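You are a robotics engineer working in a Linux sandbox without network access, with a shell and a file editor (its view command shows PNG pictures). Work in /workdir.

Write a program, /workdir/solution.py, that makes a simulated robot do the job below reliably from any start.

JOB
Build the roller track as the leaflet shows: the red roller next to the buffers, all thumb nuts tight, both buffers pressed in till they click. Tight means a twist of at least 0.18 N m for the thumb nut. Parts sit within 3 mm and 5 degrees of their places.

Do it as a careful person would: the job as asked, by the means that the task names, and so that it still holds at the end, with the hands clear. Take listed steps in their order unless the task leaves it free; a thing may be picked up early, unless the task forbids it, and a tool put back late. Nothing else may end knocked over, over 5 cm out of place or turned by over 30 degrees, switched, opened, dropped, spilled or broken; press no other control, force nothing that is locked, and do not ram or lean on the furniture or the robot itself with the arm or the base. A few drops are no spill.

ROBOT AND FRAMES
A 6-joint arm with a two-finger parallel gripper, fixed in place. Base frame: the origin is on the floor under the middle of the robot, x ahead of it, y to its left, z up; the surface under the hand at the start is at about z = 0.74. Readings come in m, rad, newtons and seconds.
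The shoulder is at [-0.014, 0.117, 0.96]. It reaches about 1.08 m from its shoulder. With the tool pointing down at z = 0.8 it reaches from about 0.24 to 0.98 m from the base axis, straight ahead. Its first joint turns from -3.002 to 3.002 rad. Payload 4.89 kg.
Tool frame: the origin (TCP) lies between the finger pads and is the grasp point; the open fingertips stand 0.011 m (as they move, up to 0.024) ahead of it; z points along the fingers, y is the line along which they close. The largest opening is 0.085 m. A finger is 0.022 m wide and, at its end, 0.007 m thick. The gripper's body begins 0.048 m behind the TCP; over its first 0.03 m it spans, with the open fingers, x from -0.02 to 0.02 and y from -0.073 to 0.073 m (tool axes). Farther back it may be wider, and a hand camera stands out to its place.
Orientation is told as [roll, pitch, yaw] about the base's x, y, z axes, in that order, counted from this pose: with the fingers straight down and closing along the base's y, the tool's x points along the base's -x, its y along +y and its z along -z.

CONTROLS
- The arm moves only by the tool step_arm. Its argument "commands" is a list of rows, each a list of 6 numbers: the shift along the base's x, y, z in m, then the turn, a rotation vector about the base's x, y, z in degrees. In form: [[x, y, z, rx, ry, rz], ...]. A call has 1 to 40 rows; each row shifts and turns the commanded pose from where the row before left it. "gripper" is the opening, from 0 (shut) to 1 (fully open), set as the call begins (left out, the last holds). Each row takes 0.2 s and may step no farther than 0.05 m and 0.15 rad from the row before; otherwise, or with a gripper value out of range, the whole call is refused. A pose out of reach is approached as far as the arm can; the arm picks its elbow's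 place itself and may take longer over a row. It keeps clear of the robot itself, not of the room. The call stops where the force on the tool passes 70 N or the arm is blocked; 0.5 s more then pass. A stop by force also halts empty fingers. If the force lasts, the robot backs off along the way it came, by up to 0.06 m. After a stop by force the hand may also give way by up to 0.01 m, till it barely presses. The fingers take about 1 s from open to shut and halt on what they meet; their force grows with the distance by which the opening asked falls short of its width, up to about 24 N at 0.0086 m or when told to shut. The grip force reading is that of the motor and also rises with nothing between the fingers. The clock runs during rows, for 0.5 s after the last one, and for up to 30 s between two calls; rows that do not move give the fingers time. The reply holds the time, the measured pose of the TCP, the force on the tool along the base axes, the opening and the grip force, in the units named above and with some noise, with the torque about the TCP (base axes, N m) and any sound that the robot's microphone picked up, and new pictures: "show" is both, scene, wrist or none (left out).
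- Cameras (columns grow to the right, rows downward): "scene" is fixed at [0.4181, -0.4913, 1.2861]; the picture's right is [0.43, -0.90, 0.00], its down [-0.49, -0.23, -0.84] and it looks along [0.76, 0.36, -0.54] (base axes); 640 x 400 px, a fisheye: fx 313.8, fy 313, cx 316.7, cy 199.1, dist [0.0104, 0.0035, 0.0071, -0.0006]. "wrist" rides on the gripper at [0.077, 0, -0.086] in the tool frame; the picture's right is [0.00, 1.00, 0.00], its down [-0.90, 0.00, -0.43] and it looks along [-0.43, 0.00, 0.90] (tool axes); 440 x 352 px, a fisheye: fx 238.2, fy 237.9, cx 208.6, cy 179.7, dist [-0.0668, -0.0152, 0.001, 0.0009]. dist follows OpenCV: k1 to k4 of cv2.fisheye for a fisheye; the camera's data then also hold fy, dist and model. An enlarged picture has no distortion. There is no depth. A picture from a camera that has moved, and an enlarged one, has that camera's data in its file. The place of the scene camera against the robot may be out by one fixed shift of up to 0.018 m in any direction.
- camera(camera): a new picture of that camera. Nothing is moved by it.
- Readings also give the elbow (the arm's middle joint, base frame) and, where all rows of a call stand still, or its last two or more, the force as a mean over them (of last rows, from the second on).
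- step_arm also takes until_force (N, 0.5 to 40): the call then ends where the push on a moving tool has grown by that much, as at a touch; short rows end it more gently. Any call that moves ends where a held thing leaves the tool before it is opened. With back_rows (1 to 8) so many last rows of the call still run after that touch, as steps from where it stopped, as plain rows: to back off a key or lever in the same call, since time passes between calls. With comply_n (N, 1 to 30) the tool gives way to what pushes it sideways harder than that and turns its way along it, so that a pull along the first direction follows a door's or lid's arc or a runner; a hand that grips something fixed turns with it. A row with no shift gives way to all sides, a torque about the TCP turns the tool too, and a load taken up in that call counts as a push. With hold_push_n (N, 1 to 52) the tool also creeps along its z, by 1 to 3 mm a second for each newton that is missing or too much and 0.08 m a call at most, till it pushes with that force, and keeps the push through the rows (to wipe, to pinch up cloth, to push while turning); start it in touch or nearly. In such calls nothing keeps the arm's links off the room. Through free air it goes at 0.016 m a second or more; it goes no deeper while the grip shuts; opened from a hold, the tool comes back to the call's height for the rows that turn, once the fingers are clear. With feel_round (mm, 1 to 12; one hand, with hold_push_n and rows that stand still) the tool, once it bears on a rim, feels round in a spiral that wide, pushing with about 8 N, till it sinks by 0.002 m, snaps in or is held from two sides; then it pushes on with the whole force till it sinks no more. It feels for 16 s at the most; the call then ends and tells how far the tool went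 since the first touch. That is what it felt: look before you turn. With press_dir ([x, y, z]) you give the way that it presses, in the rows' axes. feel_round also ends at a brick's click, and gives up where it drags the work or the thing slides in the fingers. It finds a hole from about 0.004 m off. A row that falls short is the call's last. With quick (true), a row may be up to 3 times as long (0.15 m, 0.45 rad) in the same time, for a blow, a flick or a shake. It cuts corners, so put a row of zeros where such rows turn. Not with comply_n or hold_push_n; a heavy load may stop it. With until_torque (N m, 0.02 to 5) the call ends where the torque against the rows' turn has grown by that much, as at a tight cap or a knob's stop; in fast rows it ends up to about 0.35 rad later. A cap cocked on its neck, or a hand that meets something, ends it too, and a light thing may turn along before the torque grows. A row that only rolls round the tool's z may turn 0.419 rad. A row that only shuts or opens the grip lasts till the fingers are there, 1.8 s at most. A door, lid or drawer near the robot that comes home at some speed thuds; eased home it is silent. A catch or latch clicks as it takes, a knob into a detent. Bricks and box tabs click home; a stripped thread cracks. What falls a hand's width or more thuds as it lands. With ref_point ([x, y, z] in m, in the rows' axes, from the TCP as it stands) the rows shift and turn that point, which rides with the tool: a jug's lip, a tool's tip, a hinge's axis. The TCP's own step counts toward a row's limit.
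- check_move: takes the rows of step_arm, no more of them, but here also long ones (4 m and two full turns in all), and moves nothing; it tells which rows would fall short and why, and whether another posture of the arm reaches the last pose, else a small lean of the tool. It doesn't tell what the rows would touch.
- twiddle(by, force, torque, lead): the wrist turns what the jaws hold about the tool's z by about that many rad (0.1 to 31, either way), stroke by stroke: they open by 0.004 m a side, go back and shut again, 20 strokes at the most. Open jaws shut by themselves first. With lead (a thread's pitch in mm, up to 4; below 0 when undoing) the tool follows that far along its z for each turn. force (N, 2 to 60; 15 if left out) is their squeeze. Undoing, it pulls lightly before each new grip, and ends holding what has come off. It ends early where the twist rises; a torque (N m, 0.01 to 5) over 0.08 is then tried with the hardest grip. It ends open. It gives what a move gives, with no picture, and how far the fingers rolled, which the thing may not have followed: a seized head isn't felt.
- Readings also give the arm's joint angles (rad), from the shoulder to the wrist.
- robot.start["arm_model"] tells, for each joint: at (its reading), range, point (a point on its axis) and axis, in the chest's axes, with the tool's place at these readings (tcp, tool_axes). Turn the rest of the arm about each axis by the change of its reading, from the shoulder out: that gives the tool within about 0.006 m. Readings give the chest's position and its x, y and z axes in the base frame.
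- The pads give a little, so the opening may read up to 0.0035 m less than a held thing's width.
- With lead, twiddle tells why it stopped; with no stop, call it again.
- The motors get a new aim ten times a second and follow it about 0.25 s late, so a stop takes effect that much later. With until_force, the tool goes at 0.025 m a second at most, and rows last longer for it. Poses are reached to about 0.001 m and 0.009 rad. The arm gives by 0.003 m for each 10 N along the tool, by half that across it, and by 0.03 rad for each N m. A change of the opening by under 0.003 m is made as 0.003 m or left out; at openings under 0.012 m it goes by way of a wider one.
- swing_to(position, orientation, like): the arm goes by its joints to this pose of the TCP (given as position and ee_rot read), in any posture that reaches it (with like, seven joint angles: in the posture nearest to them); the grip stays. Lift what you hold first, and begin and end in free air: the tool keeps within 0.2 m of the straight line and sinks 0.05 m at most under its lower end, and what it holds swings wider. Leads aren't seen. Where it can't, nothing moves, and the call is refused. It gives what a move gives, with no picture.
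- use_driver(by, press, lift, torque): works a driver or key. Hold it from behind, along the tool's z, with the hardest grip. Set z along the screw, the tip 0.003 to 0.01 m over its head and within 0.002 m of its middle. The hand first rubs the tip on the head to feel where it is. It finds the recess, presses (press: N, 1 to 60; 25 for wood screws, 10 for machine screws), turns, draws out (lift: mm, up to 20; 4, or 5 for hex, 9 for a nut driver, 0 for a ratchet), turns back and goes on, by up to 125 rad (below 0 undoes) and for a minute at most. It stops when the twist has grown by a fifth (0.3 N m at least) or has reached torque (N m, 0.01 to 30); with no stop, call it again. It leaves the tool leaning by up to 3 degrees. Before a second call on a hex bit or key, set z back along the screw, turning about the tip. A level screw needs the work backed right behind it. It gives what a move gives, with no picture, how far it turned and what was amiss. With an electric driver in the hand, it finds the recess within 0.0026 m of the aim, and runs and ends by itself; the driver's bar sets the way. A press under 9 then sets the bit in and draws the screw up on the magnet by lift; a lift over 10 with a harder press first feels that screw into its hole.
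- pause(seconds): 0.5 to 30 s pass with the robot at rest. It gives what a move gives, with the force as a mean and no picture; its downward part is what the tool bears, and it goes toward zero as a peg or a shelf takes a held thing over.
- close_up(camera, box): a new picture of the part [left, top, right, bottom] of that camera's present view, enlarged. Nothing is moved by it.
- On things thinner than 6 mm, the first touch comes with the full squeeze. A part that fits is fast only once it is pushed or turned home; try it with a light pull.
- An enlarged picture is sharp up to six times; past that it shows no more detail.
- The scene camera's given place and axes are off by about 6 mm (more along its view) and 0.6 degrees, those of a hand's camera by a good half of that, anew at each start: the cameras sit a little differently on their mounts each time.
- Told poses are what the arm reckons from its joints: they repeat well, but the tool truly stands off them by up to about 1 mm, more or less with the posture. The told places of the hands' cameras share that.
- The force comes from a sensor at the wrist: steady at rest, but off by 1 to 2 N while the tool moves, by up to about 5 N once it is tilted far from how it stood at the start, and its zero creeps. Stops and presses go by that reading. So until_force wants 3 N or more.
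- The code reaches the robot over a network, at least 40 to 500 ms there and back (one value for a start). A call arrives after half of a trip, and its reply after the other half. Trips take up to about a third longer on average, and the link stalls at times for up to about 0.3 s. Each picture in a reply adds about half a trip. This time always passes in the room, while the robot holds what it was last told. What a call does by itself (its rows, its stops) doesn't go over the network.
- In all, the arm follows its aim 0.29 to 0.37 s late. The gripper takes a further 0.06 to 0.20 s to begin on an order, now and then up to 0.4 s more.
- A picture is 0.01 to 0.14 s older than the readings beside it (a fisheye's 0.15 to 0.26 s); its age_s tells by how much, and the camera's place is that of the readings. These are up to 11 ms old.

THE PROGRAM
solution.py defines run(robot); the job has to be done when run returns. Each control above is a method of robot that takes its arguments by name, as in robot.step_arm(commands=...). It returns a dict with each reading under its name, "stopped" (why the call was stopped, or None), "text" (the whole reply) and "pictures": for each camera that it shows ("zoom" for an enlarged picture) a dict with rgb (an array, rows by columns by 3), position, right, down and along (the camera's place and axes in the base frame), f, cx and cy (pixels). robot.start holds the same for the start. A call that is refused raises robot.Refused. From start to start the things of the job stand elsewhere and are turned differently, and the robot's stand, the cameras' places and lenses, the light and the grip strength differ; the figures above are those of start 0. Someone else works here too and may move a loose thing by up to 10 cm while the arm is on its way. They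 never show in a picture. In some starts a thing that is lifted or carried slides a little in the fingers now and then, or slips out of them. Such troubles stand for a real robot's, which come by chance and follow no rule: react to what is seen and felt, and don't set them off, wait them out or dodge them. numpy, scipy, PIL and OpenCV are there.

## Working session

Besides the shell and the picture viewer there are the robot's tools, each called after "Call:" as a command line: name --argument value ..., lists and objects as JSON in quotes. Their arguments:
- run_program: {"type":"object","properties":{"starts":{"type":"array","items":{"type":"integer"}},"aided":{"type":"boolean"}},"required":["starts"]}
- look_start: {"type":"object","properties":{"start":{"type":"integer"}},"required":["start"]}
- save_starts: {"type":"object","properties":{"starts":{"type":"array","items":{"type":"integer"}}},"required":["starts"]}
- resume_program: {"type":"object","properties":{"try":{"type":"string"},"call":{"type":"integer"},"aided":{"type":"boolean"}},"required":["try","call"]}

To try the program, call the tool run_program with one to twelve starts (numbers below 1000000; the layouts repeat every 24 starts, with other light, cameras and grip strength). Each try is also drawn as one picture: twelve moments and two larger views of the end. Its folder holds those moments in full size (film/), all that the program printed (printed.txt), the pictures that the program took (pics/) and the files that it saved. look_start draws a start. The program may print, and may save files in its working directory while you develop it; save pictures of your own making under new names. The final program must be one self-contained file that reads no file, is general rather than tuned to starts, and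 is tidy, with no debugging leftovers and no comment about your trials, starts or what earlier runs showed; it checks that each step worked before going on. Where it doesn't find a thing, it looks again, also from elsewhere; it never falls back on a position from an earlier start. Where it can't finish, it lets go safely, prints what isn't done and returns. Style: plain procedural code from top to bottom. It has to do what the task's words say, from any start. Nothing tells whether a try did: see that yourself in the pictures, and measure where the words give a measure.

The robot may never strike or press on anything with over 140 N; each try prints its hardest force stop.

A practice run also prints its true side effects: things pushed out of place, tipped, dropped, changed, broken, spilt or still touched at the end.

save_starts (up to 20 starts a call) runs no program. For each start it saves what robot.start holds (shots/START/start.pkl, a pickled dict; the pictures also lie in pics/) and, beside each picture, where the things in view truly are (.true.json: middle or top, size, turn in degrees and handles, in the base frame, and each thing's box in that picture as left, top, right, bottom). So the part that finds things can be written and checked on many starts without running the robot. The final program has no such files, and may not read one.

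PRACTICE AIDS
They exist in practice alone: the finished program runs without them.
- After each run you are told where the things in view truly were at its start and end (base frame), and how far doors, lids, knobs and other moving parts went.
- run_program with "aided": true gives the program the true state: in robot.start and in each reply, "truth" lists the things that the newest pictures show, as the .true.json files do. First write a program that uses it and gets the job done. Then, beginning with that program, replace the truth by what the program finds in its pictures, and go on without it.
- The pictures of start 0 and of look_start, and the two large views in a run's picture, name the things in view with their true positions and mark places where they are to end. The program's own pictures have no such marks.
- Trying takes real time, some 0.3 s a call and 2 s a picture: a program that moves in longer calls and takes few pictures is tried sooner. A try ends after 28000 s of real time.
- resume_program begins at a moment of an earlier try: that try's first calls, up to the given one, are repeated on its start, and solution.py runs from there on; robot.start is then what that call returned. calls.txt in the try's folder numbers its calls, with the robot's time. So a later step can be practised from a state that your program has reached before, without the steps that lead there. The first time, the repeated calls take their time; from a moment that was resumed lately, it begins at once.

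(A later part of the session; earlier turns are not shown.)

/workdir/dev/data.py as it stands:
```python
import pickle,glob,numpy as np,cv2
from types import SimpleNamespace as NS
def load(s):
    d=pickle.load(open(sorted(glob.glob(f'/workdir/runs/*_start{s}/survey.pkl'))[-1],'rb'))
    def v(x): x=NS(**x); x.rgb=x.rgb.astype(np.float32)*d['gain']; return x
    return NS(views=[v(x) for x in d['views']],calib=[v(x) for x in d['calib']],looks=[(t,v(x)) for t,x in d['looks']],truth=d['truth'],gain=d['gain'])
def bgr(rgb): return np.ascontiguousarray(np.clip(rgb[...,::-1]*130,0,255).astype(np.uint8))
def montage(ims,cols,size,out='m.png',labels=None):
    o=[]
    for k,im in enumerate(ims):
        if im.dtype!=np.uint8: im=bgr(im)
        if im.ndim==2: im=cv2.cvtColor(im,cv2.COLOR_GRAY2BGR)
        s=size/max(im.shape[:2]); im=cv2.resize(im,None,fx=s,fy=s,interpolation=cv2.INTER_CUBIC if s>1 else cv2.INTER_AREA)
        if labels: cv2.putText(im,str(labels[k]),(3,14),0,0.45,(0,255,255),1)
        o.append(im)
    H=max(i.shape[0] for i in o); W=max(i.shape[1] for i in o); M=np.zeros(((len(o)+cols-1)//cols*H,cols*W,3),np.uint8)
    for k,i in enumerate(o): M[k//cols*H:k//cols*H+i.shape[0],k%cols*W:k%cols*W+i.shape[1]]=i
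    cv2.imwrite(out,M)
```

```bash
cd /workdir && cat src/e_job.py
```

```text
# ---------------------------------------------------------------- picking up and putting down

def grip(width, opening, depth, tilt=0, along=0.0, yaw=0, lean=0, cost=0.0, final=False):
    """A way to hold a part that lies flat: the tool's pose in its axes, the fingers' lowest corner depth under them."""
    tilt, yaw, lean = np.radians([tilt, yaw, lean])
    aside = 0.005 * np.clip(tilt / 0.78, -1, 1)
    bite = (depth - (0.011 - abs(aside)) * abs(np.sin(tilt)) - (opening / 2 + 0.0065) * abs(np.sin(lean))) / np.cos(tilt)
    tool = hand_pose((along, 0, 0), yaw, tilt) @ about('x', lean) @ pose((-aside, 0, bite - finger_tip(width)))
    return SimpleNamespace(tool=tool, width=width, opening=opening, cost=cost, final=final)


def grips_for(kind):
    """The ways to hold a part, and the turns that leave it looking the same. Only final grips serve for fitting it."""
    tilts = (15, -15, 28, -28, 38, -38, 45, -45, 51, -51)
    if kind is BUFFER:
        grips = [grip(0.02, opening, 0.008, -60, along, cost=cost + abs(along - 0.008) * 60, final=True)
                 for opening, cost in ((0.034, 0), (0.027, 0.4)) for along in (0.008, 0.004)]
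        for tilt in (0, *tilts):
            cost = 1.5 + abs(tilt) / 60
            grips += [grip(0.02, opening, 0.008, tilt, along, yaw, cost=cost + extra + abs(along) * 40)
                      for yaw in (0, 180) for opening, extra in ((0.034, 0), (0.027, 0.4)) for along in (0, -0.012, 0.012)]
            grips += [grip(0.02, 0.052, 0.008, tilt, 0, yaw, cost=cost + 0.8) for yaw in (25, -25, 155, -155)]
            grips += [grip(0.055, 0.072, 0.008, tilt, -0.006, yaw, cost=cost + 1.2 + abs(abs(yaw) - 90) / 20)
                      for yaw in (90, -90, 78, -78, 102, -102)]
        return grips, [about('x', angle) for angle in np.radians(np.arange(0, 360, 15))]
    if kind is NUT:
        grips = [grip(0.0255, opening, 0.0055 if tilt else 0.0045, tilt, cost=extra + (1.5 + abs(tilt) / 60 if tilt else 0), final=not tilt)
                 for tilt in (0, *tilts) for opening, extra in ((0.04, 0), (0.033, 0.4))]
        return grips, [about('z', angle) for angle in np.radians(np.arange(0, 360, 15))]
    if kind is RAIL:
        grips = [grip(0.018, opening, 0.0055, tilt, along, 0, lean, final=not tilt and abs(lean) < 8,
                      cost=extra + 2000 * along ** 2 + abs(lean) / 5 + 2.5 * bool(tilt) + abs(tilt) / 60)
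                 for along in (0, -0.012, 0.012, -0.024, 0.024) for opening, extra in ((0.032, 0), (0.025, 0.4))
                 for tilt, lean in [(0, 0), (0, 5), (0, -5), (0, 12), (0, -12)] + [(tilt, 0) for tilt in tilts[:6]]]
    else:
        grips = [grip(0.03, opening, depth, tilt, along, cost=extra + 3000 * along ** 2 + 2.5 * bool(tilt),
                      final=not tilt and abs(along) < 0.02)
                 for opening, depth, extra in ((0.045, 0.011, 0), (0.038, 0.011, 0.5), (0.038, 0.006, 0.9))
                 for along in (0, -0.012, 0.012, -0.028, 0.028) for tilt in (0, *tilts[:6])]
    return grips, [np.eye(4), about('z', np.pi)]


def plan_grasp(job, part):
    """The best grip for a part where it lies, and the part's pose turned to suit it."""
    in_cradle = part.kind in ROLLERS and np.abs(apply(part.place, AXLE_ENDS)[:, 2] - job.table - CRADLE_Z).max() < 0.005
    measure_room(job, ignore=apply(part.place, CRADLE_BAY if in_cradle else corners(part.kind)))
    grips, turns = grips_for(part.kind)
    best = (np.inf, None, None)
    for hold in sorted(grips, key=lambda hold: hold.cost):
        pieces = hand_pieces(hold.opening)
        for turn in turns if hold.cost < best[0] else []:
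            tool = part.place @ turn @ hold.tool
            if abs(tool[2, 1]) < 0.2 and tool[2, 2] < -0.45 and posture(job, raised(tool, 0.05)).spare > 0:
                cost = hold.cost + crowding(job, tool, pieces) + 0.03 * abs(posture(job, tool).angles[3])
                cost += 2 * sum((np.abs(tool - miss) < [0.1, 0.1, 0.1, 0.006]).all() for miss in job.misses)
                best = min(best, (cost, hold, part.place @ turn), key=lambda choice: choice[0])
    return best[1:]


def descend(job, goal, force=6.0):
    """Lowers the tool to a pose in stages, each making up for the lag of the last. Returns False if it touches first."""
    for height, step in ((0.014, 0.005), (0.007, 0.003), (0.0, 0.002)):
        if job.tool[2, 3] > goal[2, 3] + height + 0.002 or not height:
            if not move(job, [raised(goal, height)], step, until_force=force):
                return False
    return True


def release(job, opening):
    """Opens the fingers and takes the hand up and away."""
    job.held = None
    set_opening(job, opening)
    move(job, [raised(job.tool, 0.05)], 0.02)


def between_pads(place):
    """A part's pose in the tool's axes once the pads have centred and squared it."""
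    pitch = as_vector(place @ pose(turn=FINGERS_DOWN))[4]
    return pose(place[:3, 3] * [1, 0, 1]) @ about('y', pitch) @ pose(turn=FINGERS_DOWN)


def pick(job, part):
    """Takes a part up, after a last look from close by. Returns whether it is in the hand."""
    kind = part.kind
    hold, place = plan_grasp(job, part)
    if hold is None:
        return False
    job.leads[kind.name].insert(0, place[:3, 3])
    set_opening(job, hold.opening)
    measure_room(job)
    if not travel(job, raised(place @ hold.tool, 0.05)):
        job.misses.append(place @ hold.tool)
        return False
    view = zoom(job, apply(place, corners(kind)))
    if part.freedom is LEANING:
        place, _ = fit(job, kind, place, [view, *part.views], LEANING, 0.005)
    place, share = fit(job, kind, place, [view], FLAT if part.freedom is LEANING else part.freedom, 0.005)
    if share < 0.4:
        return False
    tool = place @ hold.tool
    if not descend(job, tool):
        short = job.tool[2, 3] - tool[2, 3]
        move(job, [raised(job.tool, 0.0015)])
        if short > 0.003:
            job.misses.append(tool)
            move(job, [raised(tool, 0.05)])
            return False
    in_hand = inverse(job.tool) @ place
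    set_opening(job, 0)
    if not hold.width - 0.003 < job.width < hold.width + 0.002:
        job.misses.append(tool)
        release(job, hold.opening)
        return False
    job.leads[kind.name].pop(0)
    squared = between_pads(in_hand) if hold.final else inverse(hold.tool)
    job.held = SimpleNamespace(kind=kind, place=squared, width=job.width, opening=hold.opening, final=hold.final)
    move(job, [raised(job.tool, 0.05)], 0.012)
    return job.held is not None


def put_down(job):
    """Lays the held part on a free spot of the mat where it can be taken up again with a final grip."""
    held = job.held
    measure_room(job)
    final = next(hold for hold in grips_for(held.kind)[0] if hold.final)
    height = -corners(held.kind)[:, 2].min()
    spots = map_points(job.table + height)[::12, ::12].reshape(-1, 3)
    radii = np.linalg.norm(spots[:, :2] - job.shoulder[:2], axis=1)
    costs = 2 * np.abs(radii - 0.62) + np.linalg.norm(spots - job.tool[:3, 3], axis=1)
    costs += 40 * np.maximum(0.08 - room_at(job, spots, height), 0)
    costs += 5 * np.array([on_frame(job, spot) for spot in spots]) + 5 * ~job.bench[::12, ::12].ravel()
    pieces, again = hand_pieces(held.opening), hand_pieces(final.opening)
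    outline_points = apply(inverse(held.place), load_points(job))
    best = (np.inf, None)
    for i in np.argsort(costs)[:60]:
        for yaw in np.radians(np.arange(0, 360, 20)) if costs[i] < best[0] else []:
            place = pose(spots[i]) @ about('z', yaw)
            tool = place @ inverse(held.place)
            cost = costs[i] + crowding(job, raised(tool, 0.004), pieces)
            cost += 100 * max(0.04 - room_at(job, apply(place, outline_points), 1).min(), 0)
            cost += min(crowding(job, place @ final.tool, again), 3 + 20 * (held.kind is BUFFER))
            best = min(best, (cost, place), key=lambda choice: choice[0])
    tool = best[1] @ inverse(held.place)
    travel(job, raised(tool, 0.05))
    if job.held:
        descend(job, raised(tool, -0.006), 4.0)
        move(job, [raised(job.tool, 0.0012)])
        release(job, held.opening)
        job.leads[held.kind.name].insert(0, best[1][:3, 3])
        job.heights[footprint(apply(best[1], corners(held.kind)))] = 2 * height


# ---------------------------------------------------------------- fitting the parts

def measure_load(job):
    """Looks how the part sits in the fingers now. Returns whether it was made out."""
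    held = job.held
    points = load_points(job)
    view = zoom(job, apply(job.tool, points[points[:, 0] > -0.03]))
    guess = job.tool @ held.place
    place, share = fit(job, held.kind, guess, [view], (0.01, 0.001, 0, 0, 0, 0.003 * (held.kind is not NUT)), 0.004)
    if share > 0.5:
        held.place = between_pads(inverse(job.tool) @ place)
    return share > 0.5


def frame_in_place(job, seat):
    """Whether the view past the held part shows the frame where it was."""
    place, share = fit(job, assembly(job, parts_count=True), job.frame, [snap(job)], (0.003, 0.003, 0, 0, 0, 0.01),
                       0.004, load=load_points(job))
    return share > 0.35 and np.linalg.norm(((place - job.frame) @ seat)[:2, 3]) < 0.002


def hover(job, step, height):
    """Brings the held part over its seat and measures it there. Returns the tool's pose for seating it, or None."""
    held = job.held
    for measured in (False, True):
        measure_room(job)
        pieces = hand_pieces(job.width + 0.008)
        choices = []
        for turn in grips_for(step.kind)[1]:
            tool = job.frame @ step.seat @ turn @ inverse(held.place)
            arm = posture(job, tool)
            cost = crowding(job, tool, pieces) + 0.05 * abs(arm.angles[3] - posture(job, job.tool).angles[3])
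            choices.append((cost + 10 * (arm.spare < 0.03), len(choices), step.seat @ turn, tool))
        _, _, seat, tool = min(choices)
        if not (travel(job, raised(tool, height + 0.025)) and move(job, [raised(tool, height)], 0.01, until_force=8.0)
                and job.held):
            return None
        if measured or frame_in_place(job, seat):
            return job.frame @ seat @ inverse(held.place) if measure_load(job) else None
        move(job, [raised(job.tool, 0.03)])
        if not look_at_frame(job) or not job.held:
            return None


def lower_home(job, step, height, slack, feel=0):
    """Lowers the held part till it is within slack of its seat; with feel, it feels round for the hole if need be."""
    for _ in range(3):
        tool = hover(job, step, height)
        if tool is None:
            return False
        descend(job, raised(tool, -0.007))
        if feel and job.held and job.tool[2, 3] > tool[2, 3] + slack:
            note(job, job.robot.step_arm(commands=[STILL] * 3, hold_push_n=8, feel_round=feel, press_dir=[0, 0, -1]))
        off = (job.tool - tool)[:3, 3]
        if job.held and -0.004 < off[2] < slack and np.linalg.norm(off[:2]) < 0.007:
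            return True
        move(job, [raised(job.tool, height + 0.02)], 0.012)
        if not job.held or not look_at_frame(job) or not job.held:
            return False
    return False


def fit_roller(job, step):
    if lower_home(job, step, 0.03, 0.003):
        release(job, 0.039)
        return True
    return False


def fit_rail(job, step):
    if lower_home(job, step, 0.04, 0.008, feel=3):
        release(job, 0.027)
        return True
    return False


def fit_nut(job, step):
    """Sets the nut on its stud and turns it till the twist is well over what the job asks."""
    if not lower_home(job, SimpleNamespace(kind=NUT, seat=raised(step.seat, THREAD_RUN)), 0.025, 0.002, feel=3):
        return False
    job.held = None
    halfway = job.tool[:3, 3] - [0, 0, THREAD_RUN / 2]
    for _ in range(6):
        reply = note(job, job.robot.twiddle(by=31, force=15, torque=NUT_TWIST, lead=1.0))
        tight = 'rose to the torque' in reply['text']
        if tight or 'nothing' in reply['text']:
            break
        move(job, [pose(halfway, job.tool[:3, :3])])
    release(job, 0.04)
    return tight


def fit_buffer(job, step):
    if lower_home(job, step, 0.025, 0.005, feel=3):
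        release(job, 0.03)
        return True
    return False


def press_home(job, step, force):
    """Presses on the middle of a fitted part with the shut fingertips. Returns whether it stands at its proper height."""
    body = apply(job.frame @ step.seat, corners(step.kind))
    top = np.r_[(job.frame @ step.seat)[:2, 3], body[:, 2].max() + finger_tip(0)]
    yaws = np.arctan2(job.frame[1, 0], job.frame[0, 0]) + np.pi / 2 * np.arange(4)
    tool = min((hand_pose(top, yaw) for yaw in yaws), key=lambda tool: crowding(job, tool, hand_pieces(0))
               + 0.05 * abs(posture(job, tool).angles[3] - posture(job, job.tool).angles[3]))
    set_opening(job, 0)
    if not travel(job, raised(tool, 0.04)):
        return False
    descend(job, raised(tool, 0.003), 4.0)
    if job.tool[2, 3] < tool[2, 3] + 0.009:
        note(job, job.robot.step_arm(commands=[STILL] * 10, hold_push_n=force))
    home = abs(job.tool[2, 3] - tool[2, 3]) < 0.002
    move(job, [raised(job.tool, 0.04)], 0.01)
    set_opening(job, 0.06)
    return home


def check_seat(job, step):
    """Looks whether the step's part is in its place, and feels whether it is all the way down."""
    if look_at_frame(job) is None:
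        return False
    seat, kind = job.frame @ step.seat, step.kind
    freedom = (0, 0.005, 0.005, 0, 0, 0) if kind is BUFFER else (0.005, 0.005, 0, 0, 0, 0.05)
    place, share = fit(job, kind, seat, [zoom(job, apply(seat, corners(kind)))], freedom, 0.004)
    in_place = share > 0.4 and np.linalg.norm((place - seat)[:3, 3]) < 0.004
    return in_place and press_home(job, step, 30 if kind is BUFFER else 6)


def list_steps():
    """The leaflet's steps in their order, each with its part's pose in the frame's axes."""
    steps = [(STEEL_ROLLER if x < SLOT_X[-1] else RED_ROLLER, fit_roller, pose((x, 0, SLOT_Z), (0, 0, np.pi / 2)))
             for x in SLOT_X]
    steps += [(RAIL, fit_rail, pose((0, y, RAIL_Z))) for y in (-STUD_Y, STUD_Y)]
    steps += [(NUT, fit_nut, pose((x, y, RAIL_Z + 0.016))) for y in (-STUD_Y, STUD_Y) for x in (-STUD_X, STUD_X)]
    steps += [(BUFFER, fit_buffer, pose((SOCKET_X, y, SOCKET_Z + 0.0228), (0, -np.pi / 2, 0)))
              for y in (-SOCKET_Y, SOCKET_Y)]
    return [SimpleNamespace(kind=kind, fit=fit_part, seat=seat, done=False) for kind, fit_part, seat in steps]


def do_step(job, step):
    """Finds a part, fits it and checks it, trying again as long as that makes sense."""
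    job.misses = []
    for _ in range(8):
        part = find_part(job, step.kind)
        if part is None:
            return
        if not pick(job, part):
            continue
        if job.held.final and step.fit(job, step):
            step.done = True
            step.done = check_seat(job, step)
            if step.done:
                return
            job.leads[step.kind.name].insert(0, (job.frame @ step.seat)[:3, 3])
        elif job.held:
            put_down(job)


def begin(robot):
    start = robot.start
    job = SimpleNamespace(robot=robot, shoulder=np.add(start['chest position'], start['arm_model']['point'][0]),
                          table=0.74, mount=np.eye(4), gain=None, held=None, frame=None, leaflet=None, surveys=0,
                          bench=np.zeros(MAP_SHAPE, bool), heights=np.zeros(MAP_SHAPE), steps=list_steps())
    note(job, start)
    job.lens = snap(job)
    measure_room(job)
    return job


def run(robot):
    job = begin(robot)
    if find_frame(job):
        for step in job.steps:
            do_step(job, step)
            if not step.done:
                break
    move(job, [raised(job.tool, 0.02)])
    missing = [step.kind.name for step in job.steps if not step.done]
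    print('Not done: ' + ', '.join(missing) if missing else 'The roller track is built.')
```

```bash
cd /workdir && cat build.sh dev/hook.py dev/exp4.py dev/restore.py dev/ed.py dev/drops.py /tmp/a.py dev/odd.sh dev/lg.sh; ls runs
```

```text
#!/bin/sh
cd /workdir && cat src/*.py "$@" > solution.py && python -m py_compile solution.py && wc -l solution.py


# ======== development logging (not part of the final program)
import pickle, time, traceback
np.set_printoptions(precision=2, suppress=True, linewidth=220)
_LOG = open('log.txt', 'w'); _S = dict(n=0, clock=0, fits=[], truth={}, calls=0)
def _w(*a): print('%6.1f c%d' % (_S['clock'], _S['calls']), *a, file=_LOG); _LOG.flush()
def _vec(m): v = as_vector(m); return np.r_[v[:3] * 1e3, np.degrees(v[3:])]
def _wrap(name, after):
    f = globals()[name]
    def g(*a, **k):
        r = f(*a, **k); after(r, *a, **k); return r
    globals()[name] = g
_KN = {'stopped', 'text', 'clock', 'position', 'ee_rot', 'contact_force', 'torque', 'grip_width', 'gripper_force', 'joint angles', 'elbow', 'chest position', 'chest axes', 'truth', 'pictures', 'arm_model', 'mean force', "joints allow a turn about the tool's z of"}
def _note(r, job, reply):
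    _S['clock'] = reply['clock']; _S['job'] = job
    extra = {k: v for k, v in reply.items() if k not in _KN and 'stopped' not in k}
    odd = [l for l in reply['text'].split('\n') if ':' not in l and l.strip()]
    if 'hold_push_n' in _S.get('args', {}): _w('   pushed', reply['position'], reply['contact_force'])
    if reply['stopped'] or extra or odd: _w('   reply', (reply['stopped'] or '').replace("the force on the tool changed by as much as was asked; the commanded pose now lies on the row's line, as far along as the tool got", 'FORCE')[:150], extra, odd, reply['position'], reply['contact_force'], reply['grip_width'])
_wrap('note', _note)
def _view(r, job, picture): _S['n'] += 1; r.n = _S['calls']; r.raw = picture['rgb']
_wrap('make_view', _view)
def _fit(r, job, kind, guess, views, freedom, reach=0.008, calibrate=False, load=None):
    who = traceback.extract_stack()[-3].name
    _w('  fit', len(_S['fits']), who, getattr(kind, 'name', 'assembly'), 'share %.2f' % r[1], 'moved', _vec(inverse(guess) @ r[0]), 'at', r[0][:3, 3] * 1e3, *(['mount', _vec(job.mount)] if calibrate else []))
    _S['fits'].append(dict(who=who, kind=getattr(kind, 'name', None) or kind.pieces, guess=guess, place=r[0], share=r[1], freedom=freedom, reach=reach, load=load, mount=job.mount, table=job.table, views=[v.n for v in views]))
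    for v in views: _S.setdefault('views', {})[v.n] = {k: x for k, x in vars(v).items() if k not in ('rgb', 'raw')}
_wrap('fit', _fit)
_wrap('search', lambda r, job, kind, views, *a, **k: _w('  search', kind.name, len(views), ' '.join('%.2f@%.3f,%.3f' % (s, *p[:2, 3]) for s, p in r[:8])))
def _grasp(r, job, part):
    h, p = r
    if h is None: return _w('  no grasp')
    t = p @ h.tool
    _w('  grasp cost %.2f crowd %.2f open %.0f final %s tilt %.0f r %.3f spare %.3f' % (h.cost, crowding(job, t, hand_pieces(h.opening)), h.opening * 1e3, h.final, np.degrees(np.arccos(min(1, -t[2, 2]))), polar(job, p[:3, 3])[1], posture(job, t).spare), _vec(h.tool @ pose(turn=FINGERS_DOWN)))
_wrap('plan_grasp', _grasp)
_wrap('descend', lambda r, job, goal, *a: _w('  descend', 'free' if r else 'TOUCH', 'off', (job.tool - goal)[:3, 3] * 1e3, _vec(inverse(goal) @ job.tool)[3:]))
_wrap('set_opening', lambda r, job, w: w == 0 and _w('  shut', job.width))
_wrap('pick', lambda r, job, part: _w(' pick', part.kind.name, r, job.width))
for _n in ('put_down', 'survey', 'lower_home', 'press_home', 'check_seat', 'find_frame'): _wrap(_n, lambda r, job, *a, _n=_n, **k: _w(' ' + _n, r))
_wrap('travel', lambda r, job, goal: r or _w('  TRAVEL SHORT', (job.tool - goal)[:3, 3] * 1e3))
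_wrap('do_step', lambda r, job, step: _w('STEP', step.kind.name, step.done))
class _Robot:
    def __init__(s, r): s.r = r; s.start = r.start; s.Refused = r.Refused
    def __getattr__(s, n):
        def f(**k):
            _S['calls'] += 1; _S['args'] = k; r = getattr(s.r, n)(**k)
            if r.get('truth') and r.get('pictures'): _S['last_truth'] = r['truth']
            return r
        return f
_run = run
def run(robot):
    try: _run(_Robot(robot))
    finally:
        job = _S['job']
        pickle.dump(dict(ncalls=_S['calls'], fits=_S['fits'], views=_S.get('views'), gain=job.gain, heights=job.heights.astype(np.float16), frame=job.frame, leaflet=job.leaflet, bench=job.bench, table=job.table), open('dev.pkl', 'wb'))
def _truth(r, job, picture): pass
def _true_near(job, kind, point):
    name = {'buffer': 'rubber buffer'}.get(kind.name, kind.name)
    c = [t for t in _S.get('last_truth') or [] if t['name'] == name]
    return min(c, key=lambda t: np.linalg.norm(np.array(t['centre']) - point)) if c else None
def _ml(r, job):
    if not job.held: return
    p = job.tool @ job.held.place; t = _true_near(job, job.held.kind, p[:3, 3])
    if t: _w('   true-est in tool axes', job.tool[:3, :3].T @ (np.array(t['centre']) - p[:3, 3]) * 1e3, 'yaw', t['yaw'], 'tilt', t['tilt'], t['foot_top_z'], 'held', _vec(job.held.place @ pose(turn=FINGERS_DOWN)))
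_wrap('measure_load', _ml)
def _save(r, job, step):
    if _S.get('saved_survey') != job.surveys:
        _S['saved_survey'] = job.surveys
        pickle.dump([{k: (x.astype(np.float16) if k == 'rgb' else x) for k, x in vars(v).items() if k != 'raw'} for v in job.views], open('views%d.pkl' % job.surveys, 'wb'))
    st = {k: getattr(job, k) for k in ('gain', 'eye', 'mount', 'frame', 'table', 'leaflet', 'bench', 'leads', 'surveys')}
    st['heights'] = job.heights.astype(np.float32); st['done'] = [s.done for s in job.steps]
    import zlib; open('state%d.pkl' % sum(st['done']), 'wb').write(zlib.compress(pickle.dumps(st), 1))
_wrap('do_step', _save)

import zlib
_rng = np.random.default_rng(1); _D = []
def _drop(job, point, h):
    kind = job.held.kind
    a = _rng.uniform(0, 6.28); d = np.array([np.cos(a), np.sin(a), 0])
    b = polar(job, point)[0]
    measure_room(job)
    travel(job, pose(np.r_[point[:2], job.table + h] - 0.03 * d, hand_pose(point, b + _rng.uniform(-1, 1), _rng.uniform(-0.15, 0.15))[:3, :3]))
    w = job.width; job.held = None
    note(job, job.robot.step_arm(commands=[[*(0.035 * d).round(4), 0, 0, 0]] * 3, gripper=(w + 0.012) / 0.085))
    set_opening(job, 0.04)
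    at = np.r_[point[:2], job.table + kind.height]
    first = go_and_look(job, at)
    t = _true_near(job, kind, at); c = np.array(t['centre'])
    _w('DROP', kind.name, at, '->', c, 'yaw', t['yaw'], 'tilt', t['tilt'], t['foot_top_z'], 'in frame', apply(inverse(job.frame), c) * 1e3)
    if np.linalg.norm(c[:2] - at[:2]) > 0.04: first = go_and_look(job, np.r_[c[:2], at[2]])
    around = apply(pose(c, (0, 0, np.radians(t['yaw']))), corners(kind) * 1.1)
    z1 = zoom(job, around); second = go_and_look(job, np.r_[c[:2], at[2]], unlike=first); z2 = zoom(job, around)
    _D.append(dict(kind=kind.name, truth=t, at=at, frame=job.frame, mount=job.mount, gain=job.gain, done=[s.done for s in job.steps], views=[{k: x for k, x in vars(v).items() if k != 'rgb'} for v in (first, z1, second, z2)]))
    pickle.dump(_D, open('drops.pkl', 'wb'))
    return c
def _exp(robot):
    job = begin(robot); job.misses = []
    clock = robot.start['clock']; global _rng; _rng = np.random.default_rng(int(abs(job.eye[0] * 1e7 + clock * 10 + job.gain[0] * 1e8)))
    if clock > 10:
        src = min(_SRC, key=lambda k: abs(k[0] - clock))[1]
        st = pickle.loads(zlib.decompress(open('/workdir/runs/%s/state8.pkl' % src, 'rb').read()))
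        for step, d in zip(job.steps, st.pop('done')): step.done = d
        vars(job).update(st); job.heights = np.round(job.heights.astype(float), 4)
        job.views = [SimpleNamespace(**{**v, 'rgb': v['rgb'].astype(np.float32)}) for v in pickle.load(open('/workdir/runs/%s/views%d.pkl' % (src, job.surveys), 'rb'))]
        job.lens = snap(job); measure_room(job)
        kinds = [NUT] * 4 + [BUFFER] * 2
    else:
        find_frame(job); kinds = [NUT] * 4 + [BUFFER] * 2 + [RAIL] * 2 + [STEEL_ROLLER] * 2
    for kind in kinds:
        for _ in range(3):
            if kind.name in job.leads and not job.leads[kind.name]: break
            part = find_part(job, kind)
            if part and pick(job, part): break
        if not job.held: continue
        if clock > 10 or kind is STEEL_ROLLER:
            point = apply(job.frame, [_rng.uniform(-0.14, 0.14), _rng.uniform(-0.07, 0.07), 0]); h = 0.13
        else:
            measure_room(job)
            spots = map_points(job.table + 0.002)[::12, ::12].reshape(-1, 3)
            r = np.linalg.norm(spots[:, :2] - job.shoulder[:2], axis=1)
            ok = np.minimum(room_at(job, spots), distance_to(~job.bench)[::12, ::12].ravel()) * (r < 0.85) * (r > 0.5) * ~np.array([on_frame(job, s) for s in spots])
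            point = spots[np.argsort(-ok)[_rng.integers(6)]]; h = _rng.uniform(0.08, 0.15)
        c = _drop(job, point, h)
        job.heights[footprint(c + box((-0.02, -0.02, 0), (0.02, 0.02, 0)))] = 0.025
_run = _exp
_SRC = [(673.0, '023_start37'), (577.1, '023_start38'), (656.2, '023_start39'), (662.9, '023_start41')]
def find_frame(job):
    import zlib
    st = pickle.loads(zlib.decompress(open('/workdir/runs/%s/state%d.pkl' % (_FROM, _DONE), 'rb').read()))
    for step, d in zip(job.steps, st.pop('done')): step.done = d
    vars(job).update(st); job.heights = np.round(job.heights.astype(float), 4)
    job.views = [SimpleNamespace(**{**v, 'rgb': v['rgb'].astype(np.float32)}) for v in pickle.load(open('/workdir/runs/%s/views%d.pkl' % (_FROM, job.surveys), 'rb'))]
    job.lens = snap(job); measure_room(job); job.misses = []
    return True
_do_step = do_step
def do_step(job, step):
    if not step.done: _do_step(job, step)
def sub(f,a,b,n=1):
    p='/workdir/src/'+[x for x in __import__('os').listdir('/workdir/src') if x.startswith(f)][0]; s=open(p).read()
    assert s.count(a)>=1,('missing',a[:60]); assert n==0 or s.count(a)==n,('count',s.count(a),a[:60])
    open(p,'w').write(s.replace(a,b))
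def func(f,name,new):
    import re
    p='/workdir/src/'+[x for x in __import__('os').listdir('/workdir/src') if x.startswith(f)][0]; s=open(p).read()
    m=re.search(r'^def %s\(.*?(?=^\n\n|\Z)'%name,s,re.S|re.M); assert m,name
    open(p,'w').write(s[:m.start()]+new.strip('\n')+'\n'+s[m.end():])
exec(open('/workdir/dev/lib.py').read())
def loaddrops(pat):
    out=[]
    for f in sorted(glob.glob('/workdir/runs/%s/drops.pkl'%pat)):
        for k,d in enumerate(pickle.load(open(f,'rb'))):
            d=NS(**d); d.views=[NS(**v,rgb=cv2.GaussianBlur(v['raw'].astype(np.float32),(0,0),0.6)*d.gain) for v in d.views]
            d.tag=f.split('/')[-2].replace('_start','s')+'#%d'%k
            steps=list_steps()
            for s,x in zip(steps,d.done): s.done=x
            d.job=NS(mount=d.mount,table=0.74,shoulder=np.array([0.06,0,0.96]),gain=d.gain,bench=np.ones(MAP_SHAPE,bool),frame=d.frame,steps=steps,leaflet=None)
            out.append(d)
    return out
exec(open('/workdir/dev/drops.py').read())
import time
ims=[]
for d in loaddrops('02[456]*'):
    if len(sys.argv)>1 and sys.argv[1] not in d.kind: continue
    kind=KINDS[d.kind]; c=np.array(d.truth['centre'])
    sp=search(d.job,kind,d.views[:1],np.r_[c[:2],0.74+kind.height],0.14,0.2)
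    near=[(s,p) for s,p in sp if np.linalg.norm(p[:2,3]-c[:2])<0.035+0.06*(kind is RAIL)]
    if not near: print(d.tag,d.kind,d.truth['tilt'],c[2],'no spot',[round(s,2) for s,p in sp]); continue
    t=time.time(); P=identify(d.job,kind,near[0][1],d.views[1::2])
    ax=P.place[:3,2 if kind.axis is None else kind.axis]
    print(d.tag,d.kind,'tilt',d.truth['tilt'],'z',c[2],'| score %.2f'%near[0][0],'others',[round(float(s),2) for s,p in sp if s!=near[0][0]][:3],'merit %.2f'%P.merit,P.leaning,'err',(P.place[:3,3]-c)*1e3,'axis %.0f'%np.degrees(np.arccos(ax[2])),'%.1fs'%(time.time()-t))
    F=NS(job=d.job,kind=kind,place=P.place,views=d.views[1::2],load=None)
    for im in drawfit(F,size=260): cv2.putText(im,'%s %.2f'%(d.tag,P.merit),(3,12),0,0.45,(255,255,255),1); ims.append(im)
sheet(ims,cols=6)
#!/bin/sh
# usage: odd.sh run -> anomalies
for d in /workdir/runs/$1*; do echo "== $(basename $d)"; /workdir/dev/lg.sh $(basename $d) ${2:-190} "" | grep -E "False|left the|thud|crack|out of reach|TRAVEL|no grasp|survey|blocked|heard|put_down|gave up|nothing|drag|slid" | grep -v "final False\|'heard': 'snap'\| 4.*survey None$"; done
#!/bin/sh
# usage: lg.sh run  -> compact log
sed -e 's/the force on the tool changed by as much as was asked; the commanded pose now lies on the row.s line, as far along as the tool got/FORCE/' -e 's/  */ /g' -e 's/\[ /[/g' -e 's/ \]/]/g' -e 's/{} \[\] //' -e 's/-0\. /0 /g' -e 's/ 0\. / 0 /g' /workdir/runs/${1%/}${3-*}/log.txt | cut -c1-${2:-170}
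002_start1
004_start0
005_start0
006_start0
007_start0
008_start0
009_start0
010_start0
011_start0
012_start0
013_start0
013_start3
014_start0
014_start3
015_start24
015_start25
015_start26
015_start27
015_start28
015_start29
015_start30
015_start31
015_start32
015_start33
015_start34
015_start35
016_start0
017_start0
018_start0
018_start1
018_start5
018_start7
019_start0
020_start0
021_start0
022_start0
022_start11
022_start2
022_start3
023_start36
023_start37
023_start38
023_start39
023_start40
023_start41
023_start42
023_start43
024_start38
024_start39
024_start41
024_start43
025_start38
026_start39
```

```bash
cd /workdir && cat dev/lib.py && python /tmp/a.py nut 2>&1 | cut -c1-200
```

```text
import sys,glob; sys.path.insert(0,'/workdir/dev')
from data import *
exec(''.join(open(f).read() for f in sorted(glob.glob('/workdir/src/*.py'))))
np.set_printoptions(precision=2,suppress=True,linewidth=220)
def loadjob(s):
    D=load(s)
    for v in D.views+D.calib+[v for t,v in D.looks]: v.opening=0.085; v.rgb=cv2.GaussianBlur(v.rgb,(0,0),0.6)
    job=NS(mount=np.eye(4),table=0.74,shoulder=np.array([0.06,0,0.96]),lens=D.views[0],gain=D.gain,bench=np.ones(MAP_SHAPE,bool))
    return job,D
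def draw(job,kind,place,view,reach=0.0015,scale=2):
    im=cv2.resize(bgr(view.rgb),None,fx=scale,fy=scale,interpolation=cv2.INTER_CUBIC); clear=clear_pixels(job,view)
    for c in cv2.findContours(cv2.resize((clear<0.5).astype(np.uint8),None,fx=scale,fy=scale),cv2.RETR_LIST,cv2.CHAIN_APPROX_NONE)[0]: cv2.polylines(im,[c],True,(255,0,255))
    rows=measure_edges(job,kind,place,view,clear,reach)
    if len(rows):
      for r,u in zip(rows,project(job,view,apply(place,rows[:,:3]))):
        cv2.circle(im,tuple(np.rint((u+.5)*scale-.5).astype(int).tolist()),1,(255,0,0) if np.isnan(r[6]) else (0,255,255) if abs(r[6])<0.0005+.5*r[7] else (0,0,255),-1)
    return im
def vec(m): v=as_vector(m); return np.r_[v[:3]*1e3,np.degrees(v[3:])]
import pickle,os
from PIL import Image
def rundir(r):
    g=glob.glob('/workdir/runs/%s*'%r); return g[0]
def loadrun(r):
    d=rundir(r); R=NS(**pickle.load(open(d+'/dev.pkl','rb'))); R.dir=d; R.cache={}
    files=sorted([f for f in glob.glob(d+'/pics/*.png') if not os.path.basename(f).startswith('000')],key=lambda f:int(os.path.basename(f).split('_')[0]))
    lines=[l.split() for l in open(d+'/calls.txt')]
    calls=[int(l[0]) for l in lines if l[3] in('camera','close_up')]
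    off=R.__dict__.get('ncalls') and len(lines)-R.ncalls or (193 if '020_' in d else 0)
    calls=[c-off for c in calls if c>off]
    R.files=dict(zip(calls,files[-len(calls):]))
    return R
def getview(R,n):
    if n not in R.cache:
        f=R.files[n]
        raw=np.asarray(Image.open(f).convert('RGB'))
        R.cache[n]=NS(**R.views[n],raw=raw,rgb=cv2.GaussianBlur(raw.astype(np.float32),(0,0),0.6)*R.gain)
    return R.cache[n]
KINDS={k.name:k for k in (STEEL_ROLLER,RED_ROLLER,RAIL,NUT,BUFFER,FRAME)}
def getfit(R,i):
    F=NS(**R.fits[i]); F.kind=KINDS[F.kind] if isinstance(F.kind,str) else NS(pieces=F.kind,rims=[])
    F.job=NS(mount=F.mount,table=F.table,shoulder=np.array([-0.014,0.117,0.96]),gain=R.gain,bench=R.bench); F.views=[getview(R,n) for n in F.views]
    return F
def drawfit(F,place=None,reach=0.001,size=420):
    ims=[]
    for view in F.views:
        scale=size/view.rgb.shape[0]
        im=cv2.resize(bgr(view.rgb),None,fx=scale,fy=scale,interpolation=cv2.INTER_CUBIC); clear=clear_pixels(F.job,view,F.load)
        for c in cv2.findContours(cv2.resize((clear<0.5).astype(np.uint8),None,fx=scale,fy=scale),cv2.RETR_LIST,cv2.CHAIN_APPROX_NONE)[0]: cv2.polylines(im,[c],True,(255,0,255))
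        p=F.place if place is None else place
        rows=measure_edges(F.job,F.kind,p,view,clear,reach)
        if len(rows):
          for r,u in zip(rows,project(F.job,view,apply(p,rows[:,:3]))):
            cv2.circle(im,tuple(np.rint((u+.5)*scale-.5).astype(int).tolist()),1,(255,0,0) if np.isnan(r[6]) else (0,255,255) if abs(r[6])<0.0005+.5*r[7] else (0,0,255),-1)
        ims.append(im)
    return ims
def sheet(ims,out='/tmp/o.png',cols=3):
    h=max(i.shape[0] for i in ims); w=max(i.shape[1] for i in ims); rows=(len(ims)+cols-1)//cols
    S=np.zeros((rows*h,cols*w,3),np.uint8)
    for k,i in enumerate(ims): S[k//cols*h:k//cols*h+i.shape[0],k%cols*w:k%cols*w+i.shape[1]]=i
    cv2.imwrite(out,S)
024s38#0 thumb nut tilt 39 z 0.751 | score 0.74 others [] merit 0.76 True err [ 0.81 -0.02 -0.67] axis 41 6.7s
024s38#1 thumb nut tilt 168 z 0.75 | score 0.40 others [] merit 0.78 True err [ 1.17 -0.    0.07] axis 167 4.8s
024s38#2 thumb nut tilt 90 z 0.753 | score 0.48 others [0.38] merit 0.71 True err [ 0.37 -0.43  0.5 ] axis 89 5.2s
024s38#3 thumb nut tilt 35 z 0.75 | score 0.76 others [0.41] merit 0.68 True err [ 1.01 -0.01  1.58] axis 37 6.2s
024s39#0 thumb nut tilt 90 z 0.753 | score 0.47 others [] merit 0.71 True err [-0.34 -0.62  1.73] axis 90 5.3s
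024s39#1 thumb nut tilt 180 z 0.748 | score 0.42 others [] merit 0.88 False err [-0.09  0.13  0.  ] axis 180 0.4s
024s39#2 thumb nut tilt 0 z 0.748 | score 0.79 others [] merit 0.86 False err [-0.43 -0.67  0.  ] axis 0 0.5s
024s39#3 thumb nut tilt 0 z 0.748 | score 0.78 others [0.43, 0.22] merit 0.85 False err [0.53 0.14 0.  ] axis 0 0.5s
024s41#0 thumb nut tilt 90 z 0.753 | score 0.53 others [0.45, 0.29] merit 0.57 False err [-0.32 -0.36 -0.5 ] axis 90 6.0s
024s41#1 thumb nut tilt 180 z 0.748 | score 0.42 others [] merit 0.49 False err [-0.57 -0.82 -0.  ] axis 0 5.8s
024s41#2 thumb nut tilt 180 z 0.748 | score 0.37 others [] merit 0.90 False err [-0.2  -0.38 -0.  ] axis 180 0.5s
024s41#3 thumb nut tilt 180 z 0.748 | score 0.45 others [] merit 0.55 False err [-0.72 -0.78 -0.  ] axis 0 6.3s
024s43#0 thumb nut tilt 180 z 0.748 | score 0.44 others [] merit 0.91 False err [0.3  0.23 0.  ] axis 180 0.5s
024s43#1 thumb nut tilt 90 z 0.753 | score 0.45 others [] merit 0.73 False err [-0.18  0.49 -0.5 ] axis 90 5.7s
024s43#2 thumb nut tilt 90 z 0.753 | score 0.59 others [0.26] merit 0.59 False err [-0.17  0.32 -0.5 ] axis 90 5.1s
024s43#3 thumb nut tilt 90 z 0.753 | score 0.53 others [0.28] merit 0.78 False err [ 0.11  0.39 -0.5 ] axis 90 5.4s
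025s38#0 thumb nut tilt 90 z 0.753 | score 0.36 others [0.46, 0.4, 0.39] merit 0.27 False err [48.67 28.88 -0.5 ] axis 90 5.3s
025s38#1 thumb nut tilt 90 z 0.753 | score 0.44 others [0.4, 0.4, 0.36] merit 0.25 False err [-6.57 -3.64 -0.5 ] axis 90 5.4s
025s38#2 thumb nut tilt 27 z 0.784 | score 0.34 others [0.38, 0.36, 0.34] merit 0.27 True err [-20.63  -4.43  37.97] axis 73 5.9s
025s38#3 thumb nut tilt 90 z 0.753 | score 0.58 others [] merit 0.63 False err [ 0.14  0.15 -0.5 ] axis 90 5.8s
026s39#0 thumb nut tilt 0 z 0.748 | score 0.47 others [0.3, 0.29, 0.28] merit 0.24 True err [-5.43 -0.   23.93] axis 108 6.0s
026s39#1 thumb nut tilt 29 z 0.784 | score 0.30 others [0.36, 0.34, 0.32] merit 0.32 True err [ 0.02  0.02 -0.71] axis 25 6.2s
026s39#2 thumb nut tilt 0 z 0.748 | score 0.41 others [0.25, 0.24, 0.24] merit 0.44 False err [ 0.6   0.11 -0.  ] axis 0 6.9s
026s39#3 thumb nut tilt 0 z 0.748 | score 0.52 others [0.32, 0.27, 0.23] merit 0.29 True err [-4.26 -2.92 19.07] axis 99 6.7s
```

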